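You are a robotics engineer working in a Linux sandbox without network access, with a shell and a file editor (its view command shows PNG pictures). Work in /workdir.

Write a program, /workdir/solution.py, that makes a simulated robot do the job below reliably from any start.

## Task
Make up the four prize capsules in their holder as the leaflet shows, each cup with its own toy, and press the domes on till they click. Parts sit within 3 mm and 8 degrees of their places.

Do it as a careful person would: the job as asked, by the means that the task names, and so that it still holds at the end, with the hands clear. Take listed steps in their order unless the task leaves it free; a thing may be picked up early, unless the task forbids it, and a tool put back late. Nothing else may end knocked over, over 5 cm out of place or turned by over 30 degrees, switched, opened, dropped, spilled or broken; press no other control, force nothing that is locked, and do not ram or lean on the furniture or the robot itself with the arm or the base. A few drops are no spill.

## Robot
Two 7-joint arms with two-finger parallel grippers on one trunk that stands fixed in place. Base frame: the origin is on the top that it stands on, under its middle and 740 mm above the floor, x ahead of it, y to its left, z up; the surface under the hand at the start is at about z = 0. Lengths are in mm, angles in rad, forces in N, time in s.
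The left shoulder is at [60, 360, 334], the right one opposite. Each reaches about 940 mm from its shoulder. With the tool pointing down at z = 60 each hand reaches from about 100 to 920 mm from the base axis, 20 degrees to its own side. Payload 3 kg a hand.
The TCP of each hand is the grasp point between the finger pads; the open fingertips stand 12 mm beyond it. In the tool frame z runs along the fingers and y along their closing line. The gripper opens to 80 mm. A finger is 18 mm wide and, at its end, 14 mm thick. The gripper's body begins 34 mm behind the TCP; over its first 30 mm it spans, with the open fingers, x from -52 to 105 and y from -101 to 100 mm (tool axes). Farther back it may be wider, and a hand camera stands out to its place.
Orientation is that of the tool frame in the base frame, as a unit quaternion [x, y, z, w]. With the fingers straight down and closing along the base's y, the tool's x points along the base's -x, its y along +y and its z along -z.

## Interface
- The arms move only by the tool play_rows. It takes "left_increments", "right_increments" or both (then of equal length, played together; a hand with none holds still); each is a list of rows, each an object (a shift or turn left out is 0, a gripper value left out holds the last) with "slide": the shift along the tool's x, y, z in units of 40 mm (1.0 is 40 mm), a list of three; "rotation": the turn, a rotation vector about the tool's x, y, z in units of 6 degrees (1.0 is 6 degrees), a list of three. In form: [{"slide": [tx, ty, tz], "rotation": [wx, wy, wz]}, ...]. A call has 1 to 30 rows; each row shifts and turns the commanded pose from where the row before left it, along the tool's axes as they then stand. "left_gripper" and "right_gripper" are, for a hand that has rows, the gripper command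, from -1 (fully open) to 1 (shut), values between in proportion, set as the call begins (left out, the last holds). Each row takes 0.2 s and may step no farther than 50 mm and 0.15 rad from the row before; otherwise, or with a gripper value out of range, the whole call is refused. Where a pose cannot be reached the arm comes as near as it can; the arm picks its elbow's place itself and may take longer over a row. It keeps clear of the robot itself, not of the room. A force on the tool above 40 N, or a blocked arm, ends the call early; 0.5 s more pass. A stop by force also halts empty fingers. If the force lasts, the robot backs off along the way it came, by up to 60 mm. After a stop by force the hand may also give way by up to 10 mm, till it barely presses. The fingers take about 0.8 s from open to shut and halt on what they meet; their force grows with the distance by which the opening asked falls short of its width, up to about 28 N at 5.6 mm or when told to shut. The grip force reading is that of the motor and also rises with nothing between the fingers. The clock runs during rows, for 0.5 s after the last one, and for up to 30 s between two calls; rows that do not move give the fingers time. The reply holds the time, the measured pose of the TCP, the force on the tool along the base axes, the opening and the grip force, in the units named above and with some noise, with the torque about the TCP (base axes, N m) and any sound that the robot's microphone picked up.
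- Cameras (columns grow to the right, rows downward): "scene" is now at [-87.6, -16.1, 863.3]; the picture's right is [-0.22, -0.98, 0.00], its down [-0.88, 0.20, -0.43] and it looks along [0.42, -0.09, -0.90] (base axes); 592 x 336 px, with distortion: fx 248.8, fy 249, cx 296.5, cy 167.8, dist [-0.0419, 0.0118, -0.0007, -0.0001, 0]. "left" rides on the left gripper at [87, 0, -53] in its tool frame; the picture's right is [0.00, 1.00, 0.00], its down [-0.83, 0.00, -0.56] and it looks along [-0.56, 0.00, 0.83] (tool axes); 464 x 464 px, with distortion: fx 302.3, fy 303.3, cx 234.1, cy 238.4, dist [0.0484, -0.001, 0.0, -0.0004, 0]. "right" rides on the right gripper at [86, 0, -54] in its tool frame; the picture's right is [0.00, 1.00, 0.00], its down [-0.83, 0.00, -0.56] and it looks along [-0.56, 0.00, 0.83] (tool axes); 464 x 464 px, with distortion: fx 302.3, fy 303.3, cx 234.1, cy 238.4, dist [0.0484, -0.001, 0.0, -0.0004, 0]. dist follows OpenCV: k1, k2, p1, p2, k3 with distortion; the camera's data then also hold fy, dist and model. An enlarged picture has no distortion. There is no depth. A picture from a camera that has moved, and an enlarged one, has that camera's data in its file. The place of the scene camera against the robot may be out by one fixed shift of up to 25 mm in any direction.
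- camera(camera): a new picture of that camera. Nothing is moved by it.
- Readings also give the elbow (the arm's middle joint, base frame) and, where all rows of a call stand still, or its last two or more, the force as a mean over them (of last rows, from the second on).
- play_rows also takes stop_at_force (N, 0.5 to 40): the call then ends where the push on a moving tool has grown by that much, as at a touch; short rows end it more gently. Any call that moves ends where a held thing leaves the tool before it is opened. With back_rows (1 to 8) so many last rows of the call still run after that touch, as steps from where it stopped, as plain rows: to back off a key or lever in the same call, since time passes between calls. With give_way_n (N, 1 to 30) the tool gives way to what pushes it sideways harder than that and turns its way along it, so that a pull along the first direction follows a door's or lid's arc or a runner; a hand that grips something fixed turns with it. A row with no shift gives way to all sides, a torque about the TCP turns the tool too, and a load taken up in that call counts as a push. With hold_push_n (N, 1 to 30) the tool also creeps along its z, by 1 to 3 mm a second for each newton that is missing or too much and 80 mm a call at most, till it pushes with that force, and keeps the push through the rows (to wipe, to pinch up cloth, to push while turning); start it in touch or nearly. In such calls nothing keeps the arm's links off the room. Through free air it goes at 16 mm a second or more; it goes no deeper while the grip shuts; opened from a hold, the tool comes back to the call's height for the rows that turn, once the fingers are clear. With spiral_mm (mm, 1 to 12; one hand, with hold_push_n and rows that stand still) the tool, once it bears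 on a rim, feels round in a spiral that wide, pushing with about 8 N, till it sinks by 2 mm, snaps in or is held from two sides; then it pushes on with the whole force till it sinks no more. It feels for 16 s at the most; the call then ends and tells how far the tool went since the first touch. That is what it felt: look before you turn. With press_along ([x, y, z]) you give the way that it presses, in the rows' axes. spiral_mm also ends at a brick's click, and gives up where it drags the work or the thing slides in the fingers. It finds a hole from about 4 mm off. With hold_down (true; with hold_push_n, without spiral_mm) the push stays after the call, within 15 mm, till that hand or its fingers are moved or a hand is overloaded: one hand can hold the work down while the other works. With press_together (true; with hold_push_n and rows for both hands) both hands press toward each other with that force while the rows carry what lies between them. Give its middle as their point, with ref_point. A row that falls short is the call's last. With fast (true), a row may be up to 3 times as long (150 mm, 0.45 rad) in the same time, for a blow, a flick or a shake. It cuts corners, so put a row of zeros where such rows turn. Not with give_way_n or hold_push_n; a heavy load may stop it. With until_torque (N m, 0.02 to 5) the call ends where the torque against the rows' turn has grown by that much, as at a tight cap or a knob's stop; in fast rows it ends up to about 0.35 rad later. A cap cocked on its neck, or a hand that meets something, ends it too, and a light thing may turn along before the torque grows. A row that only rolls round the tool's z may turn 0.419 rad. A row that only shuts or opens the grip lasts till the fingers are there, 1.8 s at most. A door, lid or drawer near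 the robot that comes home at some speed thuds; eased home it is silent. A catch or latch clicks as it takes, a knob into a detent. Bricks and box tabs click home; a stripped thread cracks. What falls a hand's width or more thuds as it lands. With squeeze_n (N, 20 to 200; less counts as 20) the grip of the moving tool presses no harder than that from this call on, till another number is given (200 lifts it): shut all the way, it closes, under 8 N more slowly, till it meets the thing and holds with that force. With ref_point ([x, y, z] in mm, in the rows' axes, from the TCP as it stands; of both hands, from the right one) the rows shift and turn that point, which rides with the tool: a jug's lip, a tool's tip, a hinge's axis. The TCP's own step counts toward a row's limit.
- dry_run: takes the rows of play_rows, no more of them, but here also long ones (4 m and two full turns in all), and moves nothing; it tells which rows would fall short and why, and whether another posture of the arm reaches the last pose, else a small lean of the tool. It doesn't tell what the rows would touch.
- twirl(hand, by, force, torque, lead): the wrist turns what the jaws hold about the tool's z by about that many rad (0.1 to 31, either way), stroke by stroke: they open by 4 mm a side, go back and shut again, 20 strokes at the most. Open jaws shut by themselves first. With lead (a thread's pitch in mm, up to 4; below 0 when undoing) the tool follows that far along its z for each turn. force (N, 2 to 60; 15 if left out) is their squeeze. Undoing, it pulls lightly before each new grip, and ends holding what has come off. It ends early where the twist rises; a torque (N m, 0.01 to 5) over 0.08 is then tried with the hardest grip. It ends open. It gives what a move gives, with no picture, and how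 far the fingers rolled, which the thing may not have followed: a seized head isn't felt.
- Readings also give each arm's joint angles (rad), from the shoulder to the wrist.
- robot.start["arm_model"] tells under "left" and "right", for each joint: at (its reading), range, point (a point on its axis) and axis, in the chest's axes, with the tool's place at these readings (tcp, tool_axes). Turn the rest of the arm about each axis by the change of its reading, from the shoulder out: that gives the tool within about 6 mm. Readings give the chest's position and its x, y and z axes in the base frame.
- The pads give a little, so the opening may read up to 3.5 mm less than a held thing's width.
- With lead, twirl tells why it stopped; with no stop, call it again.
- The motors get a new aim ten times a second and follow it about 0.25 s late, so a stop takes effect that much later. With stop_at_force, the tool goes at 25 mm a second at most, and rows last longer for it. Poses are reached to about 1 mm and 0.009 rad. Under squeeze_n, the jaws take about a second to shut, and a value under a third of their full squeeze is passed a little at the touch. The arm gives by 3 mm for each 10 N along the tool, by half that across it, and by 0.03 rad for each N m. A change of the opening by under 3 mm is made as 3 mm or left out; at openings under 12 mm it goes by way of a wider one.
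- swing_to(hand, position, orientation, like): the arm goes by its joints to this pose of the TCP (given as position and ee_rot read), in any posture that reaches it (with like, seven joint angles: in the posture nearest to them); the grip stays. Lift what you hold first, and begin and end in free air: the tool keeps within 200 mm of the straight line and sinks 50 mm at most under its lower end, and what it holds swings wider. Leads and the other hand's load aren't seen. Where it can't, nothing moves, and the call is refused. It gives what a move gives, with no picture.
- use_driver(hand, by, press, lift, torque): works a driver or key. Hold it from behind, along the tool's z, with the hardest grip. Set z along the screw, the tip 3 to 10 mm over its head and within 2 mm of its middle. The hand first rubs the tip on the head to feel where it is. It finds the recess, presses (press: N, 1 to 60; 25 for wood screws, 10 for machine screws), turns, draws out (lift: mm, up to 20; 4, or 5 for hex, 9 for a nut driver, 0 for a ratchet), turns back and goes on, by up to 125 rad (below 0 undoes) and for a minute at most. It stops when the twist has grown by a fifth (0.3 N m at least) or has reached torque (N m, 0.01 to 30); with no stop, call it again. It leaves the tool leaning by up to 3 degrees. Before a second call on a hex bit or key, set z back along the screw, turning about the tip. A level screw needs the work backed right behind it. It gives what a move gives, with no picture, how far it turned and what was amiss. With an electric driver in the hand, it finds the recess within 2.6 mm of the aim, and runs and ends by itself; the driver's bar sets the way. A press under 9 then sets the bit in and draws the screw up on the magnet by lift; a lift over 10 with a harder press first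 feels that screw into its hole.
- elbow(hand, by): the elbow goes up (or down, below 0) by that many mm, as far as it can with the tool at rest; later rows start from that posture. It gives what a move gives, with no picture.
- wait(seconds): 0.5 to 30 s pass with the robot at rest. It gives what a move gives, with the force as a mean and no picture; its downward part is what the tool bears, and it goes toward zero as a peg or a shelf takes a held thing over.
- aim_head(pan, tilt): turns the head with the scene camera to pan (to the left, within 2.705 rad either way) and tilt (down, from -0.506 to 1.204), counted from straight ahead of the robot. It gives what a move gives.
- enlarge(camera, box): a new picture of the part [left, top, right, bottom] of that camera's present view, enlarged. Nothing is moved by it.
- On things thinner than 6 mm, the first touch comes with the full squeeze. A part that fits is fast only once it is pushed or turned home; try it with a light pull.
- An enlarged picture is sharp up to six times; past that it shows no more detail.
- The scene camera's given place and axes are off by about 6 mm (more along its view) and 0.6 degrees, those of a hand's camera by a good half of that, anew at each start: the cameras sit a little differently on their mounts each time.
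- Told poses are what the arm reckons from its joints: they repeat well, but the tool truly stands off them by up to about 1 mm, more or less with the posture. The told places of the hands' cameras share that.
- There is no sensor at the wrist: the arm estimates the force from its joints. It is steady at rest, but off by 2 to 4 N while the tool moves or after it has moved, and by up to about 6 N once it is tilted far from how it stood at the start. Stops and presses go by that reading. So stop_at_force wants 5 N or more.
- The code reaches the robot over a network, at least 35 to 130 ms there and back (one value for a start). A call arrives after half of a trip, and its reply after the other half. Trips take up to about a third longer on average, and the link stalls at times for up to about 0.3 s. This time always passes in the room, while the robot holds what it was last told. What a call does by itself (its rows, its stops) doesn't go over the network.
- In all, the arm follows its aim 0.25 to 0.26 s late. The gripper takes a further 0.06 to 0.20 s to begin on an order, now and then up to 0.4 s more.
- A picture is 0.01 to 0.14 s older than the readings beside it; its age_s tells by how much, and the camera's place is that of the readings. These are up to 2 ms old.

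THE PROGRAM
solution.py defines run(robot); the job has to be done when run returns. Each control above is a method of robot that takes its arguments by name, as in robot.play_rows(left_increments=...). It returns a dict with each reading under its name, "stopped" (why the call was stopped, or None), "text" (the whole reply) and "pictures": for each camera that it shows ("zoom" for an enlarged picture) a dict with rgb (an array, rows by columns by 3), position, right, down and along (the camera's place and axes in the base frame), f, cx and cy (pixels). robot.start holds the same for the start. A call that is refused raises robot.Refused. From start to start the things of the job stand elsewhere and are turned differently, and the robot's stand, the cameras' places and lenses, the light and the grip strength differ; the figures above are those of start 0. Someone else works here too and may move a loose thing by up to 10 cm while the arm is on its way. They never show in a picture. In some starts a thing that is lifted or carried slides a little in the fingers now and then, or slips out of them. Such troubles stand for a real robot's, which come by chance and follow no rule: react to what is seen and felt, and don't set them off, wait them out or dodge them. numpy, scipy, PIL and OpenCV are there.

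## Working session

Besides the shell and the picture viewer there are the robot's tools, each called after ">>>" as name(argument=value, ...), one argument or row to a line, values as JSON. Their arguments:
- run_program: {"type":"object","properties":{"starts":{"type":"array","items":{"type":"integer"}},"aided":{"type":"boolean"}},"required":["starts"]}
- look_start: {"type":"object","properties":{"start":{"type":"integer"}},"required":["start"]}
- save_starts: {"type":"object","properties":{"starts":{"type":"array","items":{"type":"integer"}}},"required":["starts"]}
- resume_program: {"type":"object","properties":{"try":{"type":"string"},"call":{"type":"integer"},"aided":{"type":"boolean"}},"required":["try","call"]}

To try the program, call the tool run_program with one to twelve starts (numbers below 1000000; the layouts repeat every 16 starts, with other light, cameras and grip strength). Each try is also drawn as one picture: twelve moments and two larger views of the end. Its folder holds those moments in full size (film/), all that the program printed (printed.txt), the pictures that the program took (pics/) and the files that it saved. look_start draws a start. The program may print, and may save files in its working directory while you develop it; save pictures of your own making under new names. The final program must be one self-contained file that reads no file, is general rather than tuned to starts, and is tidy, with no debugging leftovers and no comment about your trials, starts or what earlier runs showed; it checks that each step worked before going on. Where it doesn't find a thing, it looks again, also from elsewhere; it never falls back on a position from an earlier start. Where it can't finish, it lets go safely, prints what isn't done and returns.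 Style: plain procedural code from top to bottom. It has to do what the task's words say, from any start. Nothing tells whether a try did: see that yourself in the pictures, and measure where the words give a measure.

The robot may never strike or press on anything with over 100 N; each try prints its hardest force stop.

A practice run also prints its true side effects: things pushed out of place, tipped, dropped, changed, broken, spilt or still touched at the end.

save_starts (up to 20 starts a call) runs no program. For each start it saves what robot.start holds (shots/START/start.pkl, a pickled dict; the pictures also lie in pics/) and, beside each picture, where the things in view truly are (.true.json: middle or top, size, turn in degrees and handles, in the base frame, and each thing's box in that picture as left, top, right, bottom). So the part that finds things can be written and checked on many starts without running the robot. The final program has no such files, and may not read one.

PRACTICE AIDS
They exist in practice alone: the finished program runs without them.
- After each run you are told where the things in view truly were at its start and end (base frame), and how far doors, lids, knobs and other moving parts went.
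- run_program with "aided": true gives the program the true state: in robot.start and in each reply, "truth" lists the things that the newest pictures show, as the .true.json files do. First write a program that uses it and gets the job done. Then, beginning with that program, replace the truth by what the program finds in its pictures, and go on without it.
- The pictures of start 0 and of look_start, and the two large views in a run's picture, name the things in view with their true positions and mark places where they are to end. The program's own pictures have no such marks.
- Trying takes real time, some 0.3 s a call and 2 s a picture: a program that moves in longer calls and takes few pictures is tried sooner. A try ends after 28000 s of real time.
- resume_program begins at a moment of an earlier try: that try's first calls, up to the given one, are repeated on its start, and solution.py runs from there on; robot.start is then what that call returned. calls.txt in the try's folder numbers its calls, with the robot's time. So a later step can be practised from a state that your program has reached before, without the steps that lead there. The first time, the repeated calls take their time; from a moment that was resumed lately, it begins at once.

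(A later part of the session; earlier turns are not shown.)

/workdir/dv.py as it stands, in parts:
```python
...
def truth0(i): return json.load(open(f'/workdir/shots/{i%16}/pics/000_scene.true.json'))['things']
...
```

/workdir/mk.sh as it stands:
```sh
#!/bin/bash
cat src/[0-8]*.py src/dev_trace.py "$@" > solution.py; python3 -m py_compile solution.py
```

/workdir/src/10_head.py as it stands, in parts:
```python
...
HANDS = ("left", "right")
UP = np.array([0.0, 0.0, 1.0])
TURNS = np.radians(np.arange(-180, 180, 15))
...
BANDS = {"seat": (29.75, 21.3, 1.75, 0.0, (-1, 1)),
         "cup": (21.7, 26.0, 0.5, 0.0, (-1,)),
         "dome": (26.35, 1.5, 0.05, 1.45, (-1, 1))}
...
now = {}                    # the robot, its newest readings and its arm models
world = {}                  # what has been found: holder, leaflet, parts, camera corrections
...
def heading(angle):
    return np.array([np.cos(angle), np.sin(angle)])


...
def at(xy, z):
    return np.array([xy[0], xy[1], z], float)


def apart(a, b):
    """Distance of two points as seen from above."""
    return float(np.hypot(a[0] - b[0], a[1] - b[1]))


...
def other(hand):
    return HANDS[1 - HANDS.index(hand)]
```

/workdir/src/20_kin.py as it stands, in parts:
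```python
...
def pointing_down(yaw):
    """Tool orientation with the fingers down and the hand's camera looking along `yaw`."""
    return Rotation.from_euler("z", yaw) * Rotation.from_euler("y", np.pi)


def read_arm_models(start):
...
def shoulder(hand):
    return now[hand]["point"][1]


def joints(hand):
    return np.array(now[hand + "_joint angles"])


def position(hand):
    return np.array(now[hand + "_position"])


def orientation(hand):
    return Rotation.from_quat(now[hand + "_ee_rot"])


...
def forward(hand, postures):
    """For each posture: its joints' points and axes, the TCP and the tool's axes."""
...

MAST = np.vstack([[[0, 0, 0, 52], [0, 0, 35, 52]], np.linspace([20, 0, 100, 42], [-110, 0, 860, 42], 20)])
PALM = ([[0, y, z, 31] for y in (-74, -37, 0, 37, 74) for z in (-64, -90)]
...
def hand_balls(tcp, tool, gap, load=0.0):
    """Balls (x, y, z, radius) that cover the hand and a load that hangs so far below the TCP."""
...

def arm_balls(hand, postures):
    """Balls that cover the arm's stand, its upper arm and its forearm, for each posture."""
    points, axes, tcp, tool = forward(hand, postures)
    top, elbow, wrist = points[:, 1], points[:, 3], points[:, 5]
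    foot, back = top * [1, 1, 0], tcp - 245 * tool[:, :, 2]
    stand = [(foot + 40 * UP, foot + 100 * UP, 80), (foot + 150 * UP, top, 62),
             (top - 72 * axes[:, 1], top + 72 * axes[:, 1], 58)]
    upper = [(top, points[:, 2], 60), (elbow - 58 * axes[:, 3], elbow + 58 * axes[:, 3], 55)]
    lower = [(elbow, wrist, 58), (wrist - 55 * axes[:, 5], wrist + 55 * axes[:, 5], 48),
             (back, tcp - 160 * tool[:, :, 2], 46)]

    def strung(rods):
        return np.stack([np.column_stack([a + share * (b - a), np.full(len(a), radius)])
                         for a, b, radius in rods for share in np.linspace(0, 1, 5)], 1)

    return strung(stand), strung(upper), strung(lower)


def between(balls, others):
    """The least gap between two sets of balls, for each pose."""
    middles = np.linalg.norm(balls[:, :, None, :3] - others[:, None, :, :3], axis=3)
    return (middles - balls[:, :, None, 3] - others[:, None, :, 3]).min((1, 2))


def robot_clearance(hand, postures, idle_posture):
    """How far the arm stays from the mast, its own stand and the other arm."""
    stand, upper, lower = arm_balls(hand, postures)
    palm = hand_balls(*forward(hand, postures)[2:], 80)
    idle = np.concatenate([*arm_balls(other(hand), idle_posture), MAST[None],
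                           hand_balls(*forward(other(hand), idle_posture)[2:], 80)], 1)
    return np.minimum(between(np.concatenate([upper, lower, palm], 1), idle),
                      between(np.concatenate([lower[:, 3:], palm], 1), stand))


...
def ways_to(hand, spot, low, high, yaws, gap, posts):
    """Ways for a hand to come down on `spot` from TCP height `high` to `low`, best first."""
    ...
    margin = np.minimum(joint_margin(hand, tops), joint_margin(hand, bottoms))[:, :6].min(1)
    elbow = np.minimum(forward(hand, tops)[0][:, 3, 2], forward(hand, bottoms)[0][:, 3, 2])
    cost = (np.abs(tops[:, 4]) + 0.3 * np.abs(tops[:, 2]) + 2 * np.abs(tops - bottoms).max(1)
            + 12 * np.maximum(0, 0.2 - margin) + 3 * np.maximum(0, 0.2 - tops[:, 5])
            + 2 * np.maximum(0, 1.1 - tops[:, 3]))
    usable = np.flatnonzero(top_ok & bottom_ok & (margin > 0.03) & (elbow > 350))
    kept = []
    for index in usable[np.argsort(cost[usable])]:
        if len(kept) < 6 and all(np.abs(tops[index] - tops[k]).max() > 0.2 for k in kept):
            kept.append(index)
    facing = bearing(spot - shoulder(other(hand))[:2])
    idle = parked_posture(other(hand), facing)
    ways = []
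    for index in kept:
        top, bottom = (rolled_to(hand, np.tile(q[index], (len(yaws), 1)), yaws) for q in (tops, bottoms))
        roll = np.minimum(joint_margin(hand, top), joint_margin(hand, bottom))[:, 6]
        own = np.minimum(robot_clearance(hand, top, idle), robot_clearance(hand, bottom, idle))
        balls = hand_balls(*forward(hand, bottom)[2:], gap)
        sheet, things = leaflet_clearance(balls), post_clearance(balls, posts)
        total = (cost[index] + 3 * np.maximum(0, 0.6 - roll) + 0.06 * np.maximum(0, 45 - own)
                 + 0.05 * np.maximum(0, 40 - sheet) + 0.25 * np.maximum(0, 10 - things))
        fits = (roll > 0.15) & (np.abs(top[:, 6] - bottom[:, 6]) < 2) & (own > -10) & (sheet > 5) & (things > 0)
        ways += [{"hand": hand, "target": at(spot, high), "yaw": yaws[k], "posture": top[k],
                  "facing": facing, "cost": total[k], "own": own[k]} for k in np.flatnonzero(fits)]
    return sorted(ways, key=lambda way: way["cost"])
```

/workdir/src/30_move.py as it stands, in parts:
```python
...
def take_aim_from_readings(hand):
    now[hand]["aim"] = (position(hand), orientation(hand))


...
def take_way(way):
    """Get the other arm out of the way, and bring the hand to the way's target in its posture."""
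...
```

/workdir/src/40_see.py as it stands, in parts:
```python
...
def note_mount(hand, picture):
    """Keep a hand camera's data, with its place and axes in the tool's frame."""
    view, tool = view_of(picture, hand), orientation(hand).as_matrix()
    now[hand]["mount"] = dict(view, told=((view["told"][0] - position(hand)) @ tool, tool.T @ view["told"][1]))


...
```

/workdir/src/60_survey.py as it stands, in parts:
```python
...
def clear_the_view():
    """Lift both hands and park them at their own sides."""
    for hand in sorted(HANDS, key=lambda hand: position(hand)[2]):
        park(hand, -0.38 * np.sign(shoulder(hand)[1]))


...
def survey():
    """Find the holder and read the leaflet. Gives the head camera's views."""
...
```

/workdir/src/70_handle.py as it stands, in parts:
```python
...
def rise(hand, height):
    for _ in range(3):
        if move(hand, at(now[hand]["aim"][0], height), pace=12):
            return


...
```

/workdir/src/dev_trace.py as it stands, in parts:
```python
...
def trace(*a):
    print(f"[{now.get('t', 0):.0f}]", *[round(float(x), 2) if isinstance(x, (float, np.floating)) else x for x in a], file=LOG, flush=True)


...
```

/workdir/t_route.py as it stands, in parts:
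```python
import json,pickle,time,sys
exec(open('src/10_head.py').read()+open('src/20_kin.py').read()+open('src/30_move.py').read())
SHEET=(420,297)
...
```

>>> run_program(
  starts=[0],
)

```text
start 0: the program ran to its end; ended at 859 s after 626 calls; force stops 0; side effects: none; picture: runs/020_start0/film.png
truly, at the start (base frame, mm): pink capsule cup middle [82.0, 184.0, 13.0], turned 34.0 degrees; toy doll middle [198.0, -45.0, 16.0], turned 23.0 degrees; blue capsule cup middle [312.0, 185.0, 13.0], turned 163.0 degrees; toy cat middle [306.0, 258.0, 18.0], turned 11.0 degrees; orange capsule cup middle [229.0, 289.0, 13.0], turned -108.0 degrees; toy chick middle [118.0, -204.0, 16.0], turned 118.0 degrees; purple capsule cup middle [391.0, 300.0, 13.0], turned -136.0 degrees; toy frog middle [197.0, 8.0, 15.0], turned 126.0 degrees; clear capsule dome middle [216.0, -342.0, 16.0], turned 37.0 degrees; clear capsule dome middle [400.0, -273.0, 16.0], turned 149.0 degrees; clear capsule dome middle [82.0, -117.0, 16.0], turned 34.0 degrees; clear capsule dome middle [193.0, -434.0, 16.0], turned -82.0 degrees; capsule leaflet middle [575.0, 34.0, 133.0], turned -83.0 degrees; gift box leaflet middle [851.0, 280.0, 133.0], turned 90.0 degrees
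truly, at the end (base frame, mm): pink capsule cup middle [82.0, 184.0, 13.0], turned 34.0 degrees; toy doll middle [198.0, -45.0, 16.0], turned 23.0 degrees; blue capsule cup middle [312.0, 185.0, 13.0], turned 163.0 degrees; toy cat middle [306.0, 258.0, 18.0], turned 11.0 degrees; orange capsule cup middle [229.0, 289.0, 13.0], turned -108.0 degrees; toy chick middle [118.0, -204.0, 16.0], turned 118.0 degrees; purple capsule cup middle [391.0, 300.0, 13.0], turned -136.0 degrees; toy frog middle [197.0, 8.0, 15.0], turned 126.0 degrees; clear capsule dome middle [216.0, -342.0, 16.0], turned 37.0 degrees; clear capsule dome middle [400.0, -273.0, 16.0], turned 149.0 degrees; clear capsule dome middle [93.0, -17.0, 16.0], turned 36.0 degrees; clear capsule dome middle [193.0, -434.0, 16.0], turned -82.0 degrees; capsule leaflet middle [575.0, 34.0, 133.0], turned -83.0 degrees
```

```bash
cd /workdir && cat > t_probe2.py <<'E'
from dv import *
read_arm_models(pickle.load(open('shots/0/start.pkl','rb')))
def strung(rods,n=6): return np.stack([np.column_stack([a+s*(b-a),np.full(len(a),r)]) for a,b,r in rods for s in np.linspace(0,1,n)],1)
for h,run in (('left','018'),('right','020')):
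  D=pickle.load(open(f'runs/{run}_start0/probe.pkl','rb'))
  Q=np.array([d['after'] if d['ok'] else d['q'] for d in D]); ok=np.array([d['ok'] for d in D])
  P,A,tcp,tool=forward(h,Q)
  top,elbow,wrist=P[:,1],P[:,3],P[:,5]; foot=top*[1,1,0]
  for sg in (1,-1):
    side=sg*A[:,5]; back=A[:,4]*np.sign(((elbow-wrist)*A[:,4]).sum(1))[:,None]
    w0=wrist-side*((wrist-P[:,4])*side).sum(1)[:,None]
    low=strung([(w0,w0+80*side,52),(w0+95*side+50*back,w0+75*side+150*back,25),(w0+50*side+180*back,w0+230*back,50),(w0+230*back,w0+300*back,56),(tcp-245*tool[:,:,2],tcp-160*tool[:,:,2],46)])
    st=strung([(foot+40*UP,foot+100*UP,80),(foot+150*UP,top,60),(top-80*A[:,1],top+80*A[:,1],55)])
    palm=hand_balls(tcp,tool,80)
    F=np.column_stack([between(low[:,:12],st),between(low[:,24:],st),between(low,MAST[None]),between(palm,st),between(palm,MAST[None])])
    print(h,'sign',sg,len(ok),(~ok).sum(),np.abs(wrist-w0).max()); print(np.percentile(F[ok],[0,1,3,10],axis=0).round().tolist())
    print('refused',np.sort(F[~ok].min(1)).round())
    if sg==-1: print(F[~ok].round().astype(int).tolist())
E
python3 t_probe2.py
```

```text
left sign 1 383 27 1.1368683772161603e-13
[[-16.0, 24.0, 1.0, 34.0, -10.0], [-5.0, 41.0, 30.0, 45.0, 6.0], [3.0, 53.0, 46.0, 50.0, 24.0], [25.0, 89.0, 80.0, 88.0, 58.0]]
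refused [-2.  5. 12. 12. 14. 22. 30. 39. 44. 45. 48. 65. 65. 68. 68. 68. 69. 71. 76. 77. 77. 78. 80. 82. 86. 90. 92.]
left sign -1 383 27 1.1368683772161603e-13
[[17.0, 24.0, -42.0, 34.0, -10.0], [21.0, 41.0, -21.0, 45.0, 6.0], [28.0, 53.0, -10.0, 50.0, 24.0], [51.0, 89.0, 38.0, 88.0, 58.0]]
refused [-36. -35. -17. -17. -16. -15.  -8.  -8.  -7.  -7.  -2.  -2.  -1.   0.   0.   1.   3.   4.   8.  10.  11.  12.  13.  13.  14.  19.  26.]
[[13, 125, 244, 166, 267], [11, 123, 166, 155, 201], [19, 131, 48, 93, 124], [0, 109, 400, 153, 497], [-16, 82, 303, 135, 274], [13, 123, 170, 152, 98], [10, 115, 174, 160, 267], [-1, 127, 306, 146, 330], [-8, 124, 283, 147, 290], [1, 103, 307, 143, 349], [0, 112, 401, 146, 516], [3, 120, 394, 157, 547], [-7, 94, 382, 143, 382], [-2, 98, 405, 122, 492], [14, 137, 39, 144, 86], [-8, 104, 165, 142, 147], [26, 64, 236, 44, 216], [76, 16, 185, 12, 179], [211, 367, -15, 383, 87], [61, -2, 278, 13, 273], [106, 86, -17, 61, 22], [8, 122, 181, 162, 121], [315, 434, -36, 370, 47], [-7, 119, 29, 110, 5], [96, 48, -17, 14, 71], [244, 397, -35, 371, 48], [4, 114, 403, 149, 509]]
right sign 1 380 30 1.1368683772161603e-13
[[15.0, 21.0, -25.0, 20.0, 5.0], [22.0, 25.0, -17.0, 38.0, 14.0], [27.0, 39.0, -7.0, 50.0, 24.0], [46.0, 80.0, 33.0, 90.0, 60.0]]
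refused [-35. -33. -24. -16. -13.  -6.  -4.  -3.  -3.   1.   4.   6.   6.   7.   7.   8.   9.  10.  12.  12.  12.  13.  17.  20.  22.  23.  24.  26.  27.  31.]
right sign -1 380 30 1.1368683772161603e-13
[[-35.0, 21.0, 1.0, 20.0, 5.0], [-13.0, 25.0, 31.0, 38.0, 14.0], [1.0, 39.0, 49.0, 50.0, 24.0], [43.0, 80.0, 74.0, 90.0, 60.0]]
refused [-18.  -3.   8.  12.  14.  16.  29.  30.  31.  32.  37.  44.  50.  56.  60.  62.  62.  67.  69.  71.  71.  72.  73.  73.  74.  74.  78.  83.  85.  92.]
[[90, 70, 312, 56, 298], [300, 364, 62, 377, 74], [73, 97, 414, 144, 488], [85, 107, 141, 149, 174], [92, 73, 431, 114, 498], [41, 8, 433, 41, 419], [74, 123, 37, 116, 16], [74, 118, 190, 128, 170], [17, 12, 191, 70, 233], [69, 115, 152, 138, 79], [56, 30, 60, 31, 61], [71, 137, 264, 158, 246], [82, 103, 69, 150, 44], [94, 74, 350, 83, 341], [50, 88, 373, 134, 366], [69, 46, 438, 31, 383], [72, 103, 389, 147, 526], [306, 364, 38, 340, 29], [82, 117, 135, 157, 78], [327, 404, 32, 367, 43], [83, 117, 379, 148, 529], [67, 122, 173, 152, 101], [62, 130, 300, 139, 288], [92, 118, 141, 156, 174], [90, 71, 409, 94, 407], [91, 145, 61, 121, 60], [46, 122, 21, 141, -3], [102, 92, 66, 88, 37], [-18, 13, 119, 64, 253], [14, 17, 310, 49, 345]]
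```

```bash
cd /workdir && python3 - <<'E'
import re
p='src/20_kin.py'; s=open(p).read()
a=s.index('def arm_balls'); b=s.index('def between')
s=s[:a]+'''def arm_balls(hand, postures):
    """Balls that cover the arm's stand, with room to spare, its upper arm and its forearm, for each posture."""
    points, axes, tcp, tool = forward(hand, postures)
    top, elbow, wrist = points[:, 1], points[:, 3], points[:, 5]
    foot, bulge = top * [1, 1, 0], -np.sign(shoulder(hand)[1]) * axes[:, 5]
    back = axes[:, 4] * np.sign(((elbow - wrist) * axes[:, 4]).sum(1))[:, None]
    stand = [(foot + 40 * UP, foot + 100 * UP, 102), (foot + 150 * UP, top, 84),
             (top - 80 * axes[:, 1], top + 80 * axes[:, 1], 79)]
    upper = [(top, points[:, 2], 60), (elbow - 58 * axes[:, 3], elbow + 58 * axes[:, 3], 55),
             (wrist + 50 * bulge + 180 * back, elbow, 52)]
    lower = [(wrist, wrist + 80 * bulge, 52), (wrist + 95 * bulge + 50 * back, wrist + 75 * bulge + 150 * back, 25),
             (tcp - 245 * tool[:, :, 2], tcp - 160 * tool[:, :, 2], 46)]

    def strung(rods):
        return np.stack([np.column_stack([a + share * (b - a), np.full(len(a), radius)])
                         for a, b, radius in rods for share in np.linspace(0, 1, 5)], 1)

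    return strung(stand), strung(upper), strung(lower)


'''+s[b:]
s=s.replace("np.concatenate([lower[:, 3:], palm], 1), stand","np.concatenate([lower, palm], 1), stand")
s=s.replace("[[0, 0, 0, 52], [0, 0, 35, 52]], np.linspace([20, 0, 100, 42], [-110, 0, 860, 42], 20)","[[0, 0, 0, 56], [0, 0, 35, 56]], np.linspace([20, 0, 100, 48], [-110, 0, 860, 48], 20)")
s=s.replace("0.06 * np.maximum(0, 45 - own)","0.08 * np.maximum(0, 30 - own)").replace("(own > -10)","(own > -8)")
s=s.replace("if len(kept) < 6 and","if len(kept) < 10 and")
open(p,'w').write(s)
E
cat > t_map.py <<'E'
from dv import *
read_arm_models(pickle.load(open('shots/0/start.pkl','rb')))
for h,run in (('left','018'),('right','020')):
  D=pickle.load(open(f'runs/{run}_start0/probe.pkl','rb'))
  Q=np.array([d['after'] if d['ok'] else d['q'] for d in D]); ok=np.array([d['ok'] for d in D])
  c=robot_clearance(h,Q,D[0]['idle']); print(np.sort(c[ok])[:25].round(),np.sort(c[~ok]).round())
t=time.time()
for x in range(300,-101,-40):
    row=''
    for y in range(680,-1,-30):
        W=[ways_to(h,np.array([x,y],float),24,70,TURNS,69,[]) for h in HANDS]
        n=len({w['yaw'] for ws in W for w in ws if w['own']>3})
        row+='%3d'%n
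    print('%4d'%x,row)
print(time.time()-t)
E
python3 t_map.py
```

```text
[-48. -30. -27. -27. -27. -22. -22. -21. -19. -19. -17. -16. -15. -12.  -9.  -8.  -8.  -7.  -7.  -7.  -6.  -5.  -4.  -3.  -2.] [-44. -41. -39. -31. -31. -30. -30. -26. -26. -24. -23. -23. -23. -23. -22. -21. -21. -20. -15. -14. -12. -10. -10. -10.  -9.  -5.   3.]
[-31. -29. -25. -24. -21. -20. -20. -18. -16. -13. -13. -13. -11.  -9.  -9.  -7.  -5.  -4.  -3.  -3.  -3.  -2.  -1.  -1.  -0.] [-47. -41. -40. -30. -27. -26. -22. -22. -20. -19. -18. -18. -17. -16. -16. -15. -14. -12. -12. -11. -11.  -9.  -7.  -4.  -1.  -1.  -0.   2.   3.   9.]
 300  24 24 24 24 24 24 24 24 24 24 24 24 24 24 24 24 24 24 24 24 24 24 24
 260  24 24 24 24 24 24 24 24 24 17 14 15 17 22 24 24 24 24 24 24 24 24 24
 220  24 24 24 24 24 24 22 12  6  5  2  1  5  6  9 18 24 24 24 24 24 24 24
 180  24 24 24 24 24 18  9  5  0  0  0  0  0  0  0  6 12 24 24 24 24 24 24
 140  24 24 24 24 24  9  2  0  0  0  0  0  0  0  0  0  6 18 24 24 15 12  7
 100  24 24 24 24 15  5  0  0  0  0  0  0  0  0  0  0  5 12 22 11  5  0  0
  60  24 24 24 24 15  5  0  0  0  0  0  0  0  0  0  0  2  9 13  6  0  0  0
  20  24 24 24 24 15  5  0  0  0  0  0  0  0  0  0  0  5 12  8  2  0  0  0
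 -20  24 24 24 24 24  9  2  0  0  0  0  0  0  0  0  0  6 15  0  0  0  0  0
 -60  24 24 24 24 24 18  9  4  0  0  0  0  0  0  0  6 12 23 20  0  0  0  0
-100  24 24 24 24 24 24 21 12  0  0  0  1  5  6  9 17 24 24 24  0 10  0  0
29.398374795913696
```

```bash
cd /workdir && cat > t_map.py <<'E'
from dv import *
import dv
read_arm_models(pickle.load(open('shots/0/start.pkl','rb')))
P=[]
for i in range(16):
    for t in truth0(i):
        if 'leaflet' in t['name'] or 'holder' in t['name']: continue
        c=np.array(t['centre'][:2],float); d=min(apart(c,shoulder(h)) for h in HANDS)
        if d<200 or np.linalg.norm(c)<160: P.append((d,i,t['name'],c,t['yaw']))
for d,i,n,c,yaw in sorted(P,key=lambda p:p[0])[:22]:
    z=24 if 'cup' in n else 13.5 if 'dome' in n else 34
    W=[ways_to(h,c,z,z+46,TURNS,69,[]) for h in HANDS]
    print(round(d),i,n,c,[(len({w['yaw'] for w in ws}),round(max([w['own'] for w in ws]+[-99]))) for ws in W])
E
python3 t_map.py
```

```text
136 5 toy chick [ 194. -335.] [(0, -99), (0, -99)]
143 14 orange capsule cup [ 69. 217.] [(0, -99), (0, -99)]
149 3 toy frog [ 93. 215.] [(0, -99), (2, -6)]
152 4 purple capsule cup [175. 261.] [(0, -99), (5, -4)]
152 0 clear capsule dome [ 193. -434.] [(0, -99), (5, -2)]
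153 15 purple capsule cup [189. 278.] [(0, -99), (5, -2)]
155 9 toy cat [140. 227.] [(0, -99), (5, 0)]
157 0 clear capsule dome [ 216. -342.] [(6, 0), (6, 0)]
161 6 orange capsule cup [150. 227.] [(6, 4), (6, 5)]
165 1 toy cat [ 176. -242.] [(7, 10), (0, -99)]
166 0 toy chick [ 118. -204.] [(6, 10), (0, -99)]
169 6 clear capsule dome [ 157. -221.] [(6, 13), (6, 13)]
171 5 toy cat [ 130. -204.] [(6, 14), (0, -99)]
176 7 purple capsule cup [194. 247.] [(9, 19), (9, 19)]
178 0 pink capsule cup [ 82. 184.] [(12, 21), (12, 3)]
180 15 blue capsule cup [ 92. 183.] [(12, 24), (11, 8)]
182 1 pink capsule cup [233. 306.] [(11, 26), (11, 26)]
184 0 orange capsule cup [229. 289.] [(12, 27), (12, 27)]
187 10 clear capsule dome [ 173. -211.] [(12, 30), (12, 30)]
191 15 clear capsule dome [ 248. -392.] [(0, -99), (14, 34)]
192 11 clear capsule dome [ 117. -177.] [(13, 22), (15, 36)]
192 10 purple capsule cup [189. 218.] [(15, 36), (15, 36)]
```

```bash
cd /workdir && cat > e13.py <<'E'


def run(robot):
    global robot_clearance
    now.update(robot.start, robot=robot, snaps=0)
    world.update(loose=[], placed=[], tops=[BANDS["seat"][1]] * 4)
    read_arm_models(robot.start)
    for hand in HANDS:
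        take_aim_from_readings(hand)
        note_mount(hand, robot.start["pictures"][hand])
        rise(hand, 390)
    clear_the_view()
    survey()
    real = robot_clearance
    robot_clearance = lambda *a: real(*a) + 40
    D = []
    for dist in (120, 135, 150):
      for b in (0, -45, -90):
        spot = shoulder("left")[:2] + dist * heading(np.radians(b))
        for h in HANDS:
            W = ways_to(h, spot, 24, 90, np.radians(b + 180) + np.radians([0, -15, 15]), 69, [])
            W = sorted(W, key=lambda w: w["cost"] - 0.15 * w["own"])
            for w in W[:3]:
                try: ok = take_way(w)
                except Stuck as e: ok = False
                text = ""
                if ok:
                    text = robot.dry_run(**{h + "_increments": [{"slide": [0, 0, 0.1]}] * 19})["text"]
                    D.append((dist, b, h, joints(h), joints(other(h)), text))
                trace("PROBE", dist, b, h, round(w["own"] - 40), np.round(w["posture"], 1), round(np.degrees(w["yaw"])), ok, text[:400])
                if ok: break
    pickle.dump(D, open("probe.pkl", "wb"))
E
./mk.sh e13.py
```

```text
(no output)
```

>>> run_program(
  starts=[2],
  aided=true,
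)

```text
start 2: the program ran to its end; ended at 68 s after 68 calls; force stops 0; side effects: none; picture: runs/021_start2/film.png
truly, at the start (base frame, mm): pink capsule cup middle [413.0, 207.0, 13.0], turned 65.0 degrees; toy doll middle [412.0, -326.0, 16.0], turned -104.0 degrees; blue capsule cup middle [484.0, 336.0, 13.0], turned -51.0 degrees; toy cat middle [473.0, 81.0, 18.0], turned 173.0 degrees; orange capsule cup middle [241.0, 124.0, 13.0], turned -25.0 degrees; toy chick middle [222.0, -39.0, 16.0], turned 14.0 degrees; purple capsule cup middle [283.0, 261.0, 13.0], turned -164.0 degrees; toy frog middle [481.0, 134.0, 15.0], turned 174.0 degrees; clear capsule dome middle [262.0, -409.0, 16.0], turned 126.0 degrees; clear capsule dome middle [175.0, -198.0, 16.0], turned 146.0 degrees; clear capsule dome middle [448.0, -25.0, 16.0], turned -136.0 degrees; clear capsule dome middle [406.0, -538.0, 16.0], turned 43.0 degrees; capsule leaflet middle [632.0, -27.0, 133.0], turned -88.0 degrees; gift box leaflet middle [901.0, 280.0, 133.0], turned 90.0 degrees
truly, at the end (base frame, mm): pink capsule cup middle [413.0, 207.0, 13.0], turned 65.0 degrees; toy doll middle [412.0, -326.0, 16.0], turned -104.0 degrees; blue capsule cup middle [484.0, 336.0, 13.0], turned -51.0 degrees; toy cat middle [473.0, 81.0, 18.0], turned 173.0 degrees; orange capsule cup middle [241.0, 124.0, 13.0], turned -25.0 degrees; toy chick middle [222.0, -39.0, 16.0], turned 14.0 degrees; purple capsule cup middle [283.0, 261.0, 13.0], turned -164.0 degrees; toy frog middle [481.0, 134.0, 15.0], turned 174.0 degrees; clear capsule dome middle [262.0, -409.0, 16.0], turned 126.0 degrees; clear capsule dome middle [175.0, -198.0, 16.0], turned 146.0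 degrees; clear capsule dome middle [448.0, -25.0, 16.0], turned -136.0 degrees; clear capsule dome middle [406.0, -538.0, 16.0], turned 43.0 degrees; capsule leaflet middle [632.0, -27.0, 133.0], turned -88.0 degrees
```

```bash
cd /workdir && grep -E "PROBE|refused|route None" runs/021*/trace.txt | cut -c1-330
```

```text
[17] refused it found no way there; nothing moved
[17] PROBE 120 0 right -45 [ 0.7  1.3  1.2  1.3 -1.2  1.3 -1.2] 180 False 
[20] refused it found no way there; nothing moved
[20] PROBE 120 0 right -45 [ 0.7  1.3  1.2  1.3 -1.2  1.3 -1. ] 165 False 
[20] refused it found no way there; nothing moved
[20] PROBE 120 0 right -45 [ 0.7  1.3  1.2  1.3 -1.2  1.3 -1.5] 195 False 
[20] refused it found no way there; nothing moved
[20] PROBE 120 -45 right -38 [ 1.4  0.6  0.   1.9  0.   0.7 -1.2] 150 False 
[20] refused it found no way there; nothing moved
[20] PROBE 120 -45 right -38 [ 1.4  0.6  0.   1.9  0.   0.7 -0.7] 120 False 
[20] refused it found no way there; nothing moved
[20] PROBE 120 -45 right -40 [ 1.4  0.6  0.   1.9  0.   0.7 -0.9] 135 False 
[20] refused it found no way there; nothing moved
[20] PROBE 120 -90 right -38 [ 1.6  0.5  0.   2.   0.   0.6 -0.3] 105 False 
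[20] refused it found no way there; nothing moved
[20] PROBE 120 -90 right -38 [1.6 0.5 0.  2.  0.  0.6 0.3] 75 False 
[20] refused it found no way there; nothing moved
[20] PROBE 120 -90 right -40 [1.6 0.5 0.  2.  0.  0.6 0. ] 90 False 
[20] refused it found no way there; nothing moved
[20] PROBE 135 0 right -35 [ 0.7  1.3  1.2  1.3 -1.2  1.3 -1.3] 180 False 
[20] refused it found no way there; nothing moved
[20] PROBE 135 0 right -35 [ 0.7  1.3  1.2  1.3 -1.2  1.3 -1. ] 165 False 
[20] refused it found no way there; nothing moved
[20] PROBE 135 0 right -35 [ 0.7  1.3  1.2  1.3 -1.2  1.3 -1.5] 195 False 
[20] refused it found no way there; nothing moved
[20] PROBE 135 -45 right -23 [ 1.4  0.6  0.   1.9  0.   0.7 -1.2] 150 False 
[20] refused it found no way there; nothing moved
[20] PROBE 135 -45 right -23 [ 1.4  0.6  0.   1.9  0.   0.7 -0.7] 120 False 
[20] refused it found no way there; nothing moved
[20] PROBE 135 -45 right -25 [ 1.4  0.6  0.   1.9  0.   0.7 -0.9] 135 False 
[20] refused it found no way there; nothing moved
[20] PROBE 135 -90 right -23 [ 0.9  0.6  0.7  2.1 -0.6  0.7  0.1] 105 False 
[20] refused it found no way there; nothing moved
[20] PROBE 135 -90 right -23 [ 0.9  0.6  0.7  2.1 -0.6  0.7  0.7] 75 False 
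[20] refused it found no way there; nothing moved
[20] PROBE 135 -90 right -25 [ 0.9  0.6  0.7  2.1 -0.6  0.7  0.4] 90 False 
[32] refused it found no way there; nothing moved
[32] PROBE 150 0 left -47 [ 1.9  0.1 -2.1  3.  -2.7 -0.2 -0.9] 165 False 
[32] refused it found no way there; nothing moved
[32] PROBE 150 0 left -47 [ 1.9  0.1 -2.1  3.  -2.7 -0.2 -0.7] 180 False 
[32] refused it found no way there; nothing moved
[32] PROBE 150 0 left -47 [ 1.9  0.1 -2.1  3.  -2.7 -0.2 -0.4] 195 False 
[40] refused it found no way there; nothing moved
[40] PROBE 150 0 right -24 [ 0.7  1.3  1.2  1.3 -1.2  1.3 -1.3] 180 False 
[40] refused it found no way there; nothing moved
[40] PROBE 150 0 right -24 [ 0.7  1.3  1.2  1.3 -1.2  1.3 -1. ] 165 False 
[40] refused it found no way there; nothing moved
[40] PROBE 150 0 right -24 [ 0.7  1.3  1.2  1.3 -1.2  1.3 -1.6] 195 False 
[49] refused it found no way there; nothing moved
[49] PROBE 150 -45 left -47 [ 2.7  0.1 -2.1  3.  -2.7 -0.2 -0.9] 120 False 
[49] refused it found no way there; nothing moved
[49] PROBE 150 -45 left -47 [ 2.7  0.1 -2.1  3.  -2.7 -0.2 -0.7] 135 False 
[49] refused it found no way there; nothing moved
[49] PROBE 150 -45 left -47 [ 2.7  0.1 -2.1  3.  -2.7 -0.2 -0.4] 150 False 
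[54] refused it found no way there; nothing moved
[54] PROBE 150 -45 right -9 [ 1.4  0.6  0.   1.9  0.   0.6 -1.2] 150 False 
[54] refused it found no way there; nothing moved
[54] PROBE 150 -45 right -9 [ 1.4  0.6  0.   1.9  0.   0.6 -0.7] 120 False 
[54] refused it found no way there; nothing moved
[54] PROBE 150 -45 right -10 [ 1.4  0.6  0.   1.9  0.   0.6 -1. ] 135 False 
[60] refused it found no way there; nothing moved
[60] PROBE 150 -90 left -47 [-0.3  0.1  2.1  3.   2.7 -0.2  0.4] 75 False 
[60] refused it found no way there; nothing moved
[60] PROBE 150 -90 left -47 [-0.3  0.1  2.1  3.   2.7 -0.2  0.7] 90 False 
[60] refused it found no way there; nothing moved
[60] PROBE 150 -90 left -47 [-0.3  0.1  2.1  3.   2.7 -0.2  0.9] 105 False 
[68] refused it found no way there; nothing moved
[68] PROBE 150 -90 right -9 [ 0.9  0.6  0.7  2.1 -0.6  0.6  0.1] 105 False 
[68] refused it found no way there; nothing moved
[68] PROBE 150 -90 right -9 [ 0.9  0.6  0.7  2.1 -0.6  0.6  0.7] 75 False 
[68] refused it found no way there; nothing moved
[68] PROBE 150 -90 right -10 [ 0.9  0.6  0.7  2.1 -0.6  0.6  0.4] 90 False 
```

```bash
cd /workdir && cat > e13.py <<'E'


def run(robot):
    now.update(robot.start, robot=robot, snaps=0)
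    world.update(loose=[], placed=[], tops=[BANDS["seat"][1]] * 4)
    read_arm_models(robot.start)
    for hand in HANDS:
        take_aim_from_readings(hand)
        note_mount(hand, robot.start["pictures"][hand])
        rise(hand, 390)
    clear_the_view()
    survey()
    D = []
    for b in (0, -45, -90):
        out = heading(np.radians(b)); spot = shoulder("left")[:2] + 205 * out
        for h in HANDS:
            W = ways_to(h, spot, 24, 90, np.radians([b + 180]), 69, [])
            for w in W[:4]:
                if not take_way(w): continue
                for z in (14, 34, 80):
                  for lean in (0, 15):
                    for dy in (0, 30, 180):
                        R = pointing_down(w["yaw"] + np.radians(dy)); R = Rotation.from_rotvec(np.radians(lean) * np.cross(UP, at(out, 0))) * R
                        p0 = (position(h), orientation(h)); p1 = (at(spot + 15 * out, z), R)
                        rows = [{"slide": (p0[1].inv().apply(p1[0] - p0[0]) / 40).tolist(), "rotation": ((p0[1].inv() * R).as_rotvec() / np.radians(6)).tolist()}]
                        rows += [{"slide": (R.inv().apply(at(-4 * out, 0)) / 40).tolist()}] * 29
                        text = robot.dry_run(**{h + "_increments": rows})["text"]
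                        D.append((b, h, z, lean, dy, joints(h), joints(other(h)), text))
                trace("PROBE", b, h, np.round(w["posture"], 1))
                break
    pickle.dump(D, open("probe.pkl", "wb"))
E
./mk.sh e13.py
```

```text
(no output)
```

>>> run_program(
  starts=[2],
  aided=true,
)

```text
start 2: the program ran to its end; ended at 58 s after 102 calls; force stops 0; side effects: none; picture: runs/022_start2/film.png
truly, at the start (base frame, mm): pink capsule cup middle [413.0, 207.0, 13.0], turned 65.0 degrees; toy doll middle [412.0, -326.0, 16.0], turned -104.0 degrees; blue capsule cup middle [484.0, 336.0, 13.0], turned -51.0 degrees; toy cat middle [473.0, 81.0, 18.0], turned 173.0 degrees; orange capsule cup middle [241.0, 124.0, 13.0], turned -25.0 degrees; toy chick middle [222.0, -39.0, 16.0], turned 14.0 degrees; purple capsule cup middle [283.0, 261.0, 13.0], turned -164.0 degrees; toy frog middle [481.0, 134.0, 15.0], turned 174.0 degrees; clear capsule dome middle [262.0, -409.0, 16.0], turned 126.0 degrees; clear capsule dome middle [175.0, -198.0, 16.0], turned 146.0 degrees; clear capsule dome middle [448.0, -25.0, 16.0], turned -136.0 degrees; clear capsule dome middle [406.0, -538.0, 16.0], turned 43.0 degrees; capsule leaflet middle [632.0, -27.0, 133.0], turned -88.0 degrees; gift box leaflet middle [901.0, 280.0, 133.0], turned 90.0 degrees
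truly, at the end (base frame, mm): pink capsule cup middle [413.0, 207.0, 13.0], turned 65.0 degrees; toy doll middle [412.0, -326.0, 16.0], turned -104.0 degrees; blue capsule cup middle [484.0, 336.0, 13.0], turned -51.0 degrees; toy cat middle [473.0, 81.0, 18.0], turned 173.0 degrees; orange capsule cup middle [241.0, 124.0, 13.0], turned -25.0 degrees; toy chick middle [222.0, -39.0, 16.0], turned 14.0 degrees; purple capsule cup middle [283.0, 261.0, 13.0], turned -164.0 degrees; toy frog middle [481.0, 134.0, 15.0], turned 174.0 degrees; clear capsule dome middle [262.0, -409.0, 16.0], turned 126.0 degrees; clear capsule dome middle [175.0, -198.0, 16.0], turned 146.0 degrees; clear capsule dome middle [448.0, -25.0, 16.0], turned -136.0 degrees; clear capsule dome middle [406.0, -538.0, 16.0], turned 43.0 degrees
```

```bash
cd /workdir && grep -E "PROBE|refused|route None" runs/022*/trace.txt | cut -c1-200; python3 -c "
import pickle
D=pickle.load(open('runs/022_start2/probe.pkl','rb'))
for d in D[:2]+D[21:22]: print(d[:5],d[-1][:700])"
```

```text
[18] PROBE 0 left [ 1.   0.1 -1.1  2.8 -2.7 -0.3 -0.6]
[29] PROBE 0 right [ 0.9  1.   0.6  1.3 -0.6  1.  -1.6]
[41] PROBE -45 left [ 1.8  0.1 -1.1  2.8 -2.7 -0.3 -0.6]
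[52] PROBE -45 right [ 1.3  0.5  0.   2.1  0.   0.6 -1. ]
[58] route None [ 5. 30. 15.]
[58] route None [ 5. 30. 15.]
[58] route None [-14.  30.  15.]
(0, 'left', 14, 0, 0) left hand would fall short: row 19, 20, 21, 22, 23, 24, 25, 26, 27, 28, 29, 30 (row 19: the arm would meet the robot's body; short by 6.0 mm and 0.0 rad; no clear posture reaches the last pose from here)
(0, 'left', 14, 0, 30) left hand would fall short: row 18, 19, 20, 21, 22, 23, 24, 25, 26, 27, 28, 29, 30 (row 18: the arm would meet the robot's body; short by 3.0 mm and 0.0 rad; no clear posture reaches the last pose from here)
(0, 'right', 14, 15, 0) right hand would fall short: row 22, 23, 24, 25, 26, 27, 28, 29, 30 (row 22: the arm would meet the robot's body; short by 5.0 mm and 0.0 rad; no clear posture reaches the last pose from here)
```

```bash
cd /workdir && python3 - <<'E'
import pickle,re
D=pickle.load(open('runs/022_start2/probe.pkl','rb'))
from collections import defaultdict
T=defaultdict(list)
for b,h,z,lean,dy,q,i,t in D:
    m=re.search(r'\(row (\d+): ([^;]*); short by ([\d.]+)',t)
    T[b,h,z].append('%3d/%2d:%s'%(dy,lean,('%3d%s'%(220-4*(int(m[1])-1)+float(m[3]),'' if 'body' in m[2] else '?') if m else ' ok')))
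for k,v in T.items(): print(k,' '.join(v))
print({re.search(r'\(row \d+: ([^;]*)',d[-1])[1] for d in D if '(row' in d[-1]})
E
```

```text
(0, 'left', 14)   0/ 0:154  30/ 0:155 180/ 0:210   0/15:141  30/15:139 180/15:189
(0, 'left', 34)   0/ 0:154  30/ 0:155 180/ 0:210   0/15:141  30/15:139 180/15:189
(0, 'left', 80)   0/ 0:164  30/ 0:168 180/ 0:210   0/15:141  30/15:139 180/15:157
(0, 'right', 14)   0/ 0:154  30/ 0:155 180/ 0:242?   0/15:141  30/15:140 180/15:244?
(0, 'right', 34)   0/ 0:154  30/ 0:155 180/ 0:236?   0/15:141  30/15:140 180/15:238?
(0, 'right', 80)   0/ 0:156  30/ 0:156 180/ 0:225?   0/15:141?  30/15:140 180/15:227?
(-45, 'left', 14)   0/ 0:157  30/ 0:158 180/ 0:214   0/15:144  30/15:142 180/15:193
(-45, 'left', 34)   0/ 0:157  30/ 0:158 180/ 0:214   0/15:144  30/15:142 180/15:193
(-45, 'left', 80)   0/ 0:172  30/ 0:167 180/ 0:214   0/15:144  30/15:142 180/15:158
(-45, 'right', 14)   0/ 0:156  30/ 0:158 180/ 0:213   0/15:144  30/15:142 180/15:192
(-45, 'right', 34)   0/ 0:156  30/ 0:158 180/ 0:213   0/15:144  30/15:142 180/15:192
(-45, 'right', 80)   0/ 0:156  30/ 0:157 180/ 0:213   0/15:144  30/15:142 180/15:156?
{'joint 7 at its end (1 is at the shoulder)', 'the arm would meet the other arm', "the arm would meet the robot's body", 'joint 2, 7 at its end (1 is at the shoulder)'}
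```

```bash
cd /workdir && python3 - <<'E'
s=open('e13.py').read()
s=s.replace('for b in (0, -45, -90):','for b in (0, 35, 65, 90):').replace('spot = shoulder("left")[:2] + 205 * out','spot = (190 if b < 50 else 150) * out')
s=s.replace('for h in HANDS:\n            W','for h in HANDS[:1 + (b < 50)]:\n            W').replace('np.radians([b + 180])','np.radians([b + 180, b + 165, b + 195])')
s=s.replace('for z in (14, 34, 80)','for z in (14, 34, 80)').replace('for lean in (0, 15)','for lean in (0, 12, 24)').replace('for dy in (0, 30, 180)','for dy in (0,)')
s=s.replace('pointing_down(w["yaw"] + np.radians(dy))','pointing_down(np.radians(b + 180 + dy))').replace('at(spot + 15 * out, z)','at(160 * out, z)')
open('e14.py','w').write(s)
E
./mk.sh e14.py
```

```text
(no output)
```

>>> run_program(
  starts=[2],
  aided=true,
)

```text
start 2: the program ran to its end; ended at 67 s after 72 calls; force stops 0; side effects: none; picture: runs/023_start2/film.png
truly, at the start (base frame, mm): pink capsule cup middle [413.0, 207.0, 13.0], turned 65.0 degrees; toy doll middle [412.0, -326.0, 16.0], turned -104.0 degrees; blue capsule cup middle [484.0, 336.0, 13.0], turned -51.0 degrees; toy cat middle [473.0, 81.0, 18.0], turned 173.0 degrees; orange capsule cup middle [241.0, 124.0, 13.0], turned -25.0 degrees; toy chick middle [222.0, -39.0, 16.0], turned 14.0 degrees; purple capsule cup middle [283.0, 261.0, 13.0], turned -164.0 degrees; toy frog middle [481.0, 134.0, 15.0], turned 174.0 degrees; clear capsule dome middle [262.0, -409.0, 16.0], turned 126.0 degrees; clear capsule dome middle [175.0, -198.0, 16.0], turned 146.0 degrees; clear capsule dome middle [448.0, -25.0, 16.0], turned -136.0 degrees; clear capsule dome middle [406.0, -538.0, 16.0], turned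 43.0 degrees; capsule leaflet middle [632.0, -27.0, 133.0], turned -88.0 degrees; gift box leaflet middle [901.0, 280.0, 133.0], turned 90.0 degrees
truly, at the end (base frame, mm): pink capsule cup middle [413.0, 207.0, 13.0], turned 65.0 degrees; toy doll middle [412.0, -326.0, 16.0], turned -104.0 degrees; blue capsule cup middle [484.0, 336.0, 13.0], turned -51.0 degrees; toy cat middle [473.0, 81.0, 18.0], turned 173.0 degrees; orange capsule cup middle [241.0, 124.0, 13.0], turned -25.0 degrees; toy chick middle [222.0, -39.0, 16.0], turned 14.0 degrees; purple capsule cup middle [283.0, 261.0, 13.0], turned -164.0 degrees; toy frog middle [481.0, 134.0, 15.0], turned 174.0 degrees; clear capsule dome middle [262.0, -409.0, 16.0], turned 126.0 degrees; clear capsule dome middle [175.0, -198.0, 16.0], turned 146.0 degrees; clear capsule dome middle [448.0, -25.0, 16.0], turned -136.0 degrees; clear capsule dome middle [406.0, -538.0, 16.0], turned 43.0 degrees
```

```bash
cd /workdir && grep -E "PROBE|refused|route None" runs/023*/trace.txt | cut -c1-200; python3 - <<'E'
import pickle,re
D=pickle.load(open('runs/023_start2/probe.pkl','rb'))
from collections import defaultdict
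T=defaultdict(list)
for b,h,z,lean,dy,q,i,t in D:
    m=re.search(r'\(row (\d+): ([^;]*); short by ([\d.]+)',t)
    T[b,h,z].append('%2d:%s'%(lean,('%3d%s'%(160-4*(int(m[1])-1)+float(m[3]),'' if 'body' in m[2] else '?'+m[2][:12]) if m else ' ok')))
for k,v in T.items(): print(k,' '.join(v))
E
```

```text
[17] PROBE 0 left [-0.   0.2  1.1  2.7 -0.6  0.4 -1.5]
[29] PROBE 0 right [-0.   0.2  1.1  2.7 -0.6  0.4 -1.5]
[42] PROBE 35 left [ 1.8  0.2 -0.7  2.6 -2.7 -0.4  1.3]
[58] PROBE 35 right [ 0.   0.9  1.2  2.4 -1.2  0.9 -1.6]
[67] route None [15. 30. 15.]
[67] route None [15. 30. 15.]
[67] route None [15. 30. 15.]
(0, 'left', 14)  0: 86 12: 74 24: 64
(0, 'left', 34)  0: 86 12: 74 24: 53
(0, 'left', 80)  0: 64 12: 53 24: ok
(0, 'right', 14)  0: 86 12: 74 24: 64
(0, 'right', 34)  0: 86 12: 74 24: 53
(0, 'right', 80)  0: 64 12: 52 24: ok
(35, 'left', 14)  0: 86 12: 75 24: 64
(35, 'left', 34)  0: 85 12: 75 24: 61
(35, 'left', 80)  0: 64 12: 54 24: ok
(35, 'right', 14)  0: 85 12: 74 24: 63
(35, 'right', 34)  0: 85 12: 74 24: 60
(35, 'right', 80)  0: 64 12: 53 24: ok
```

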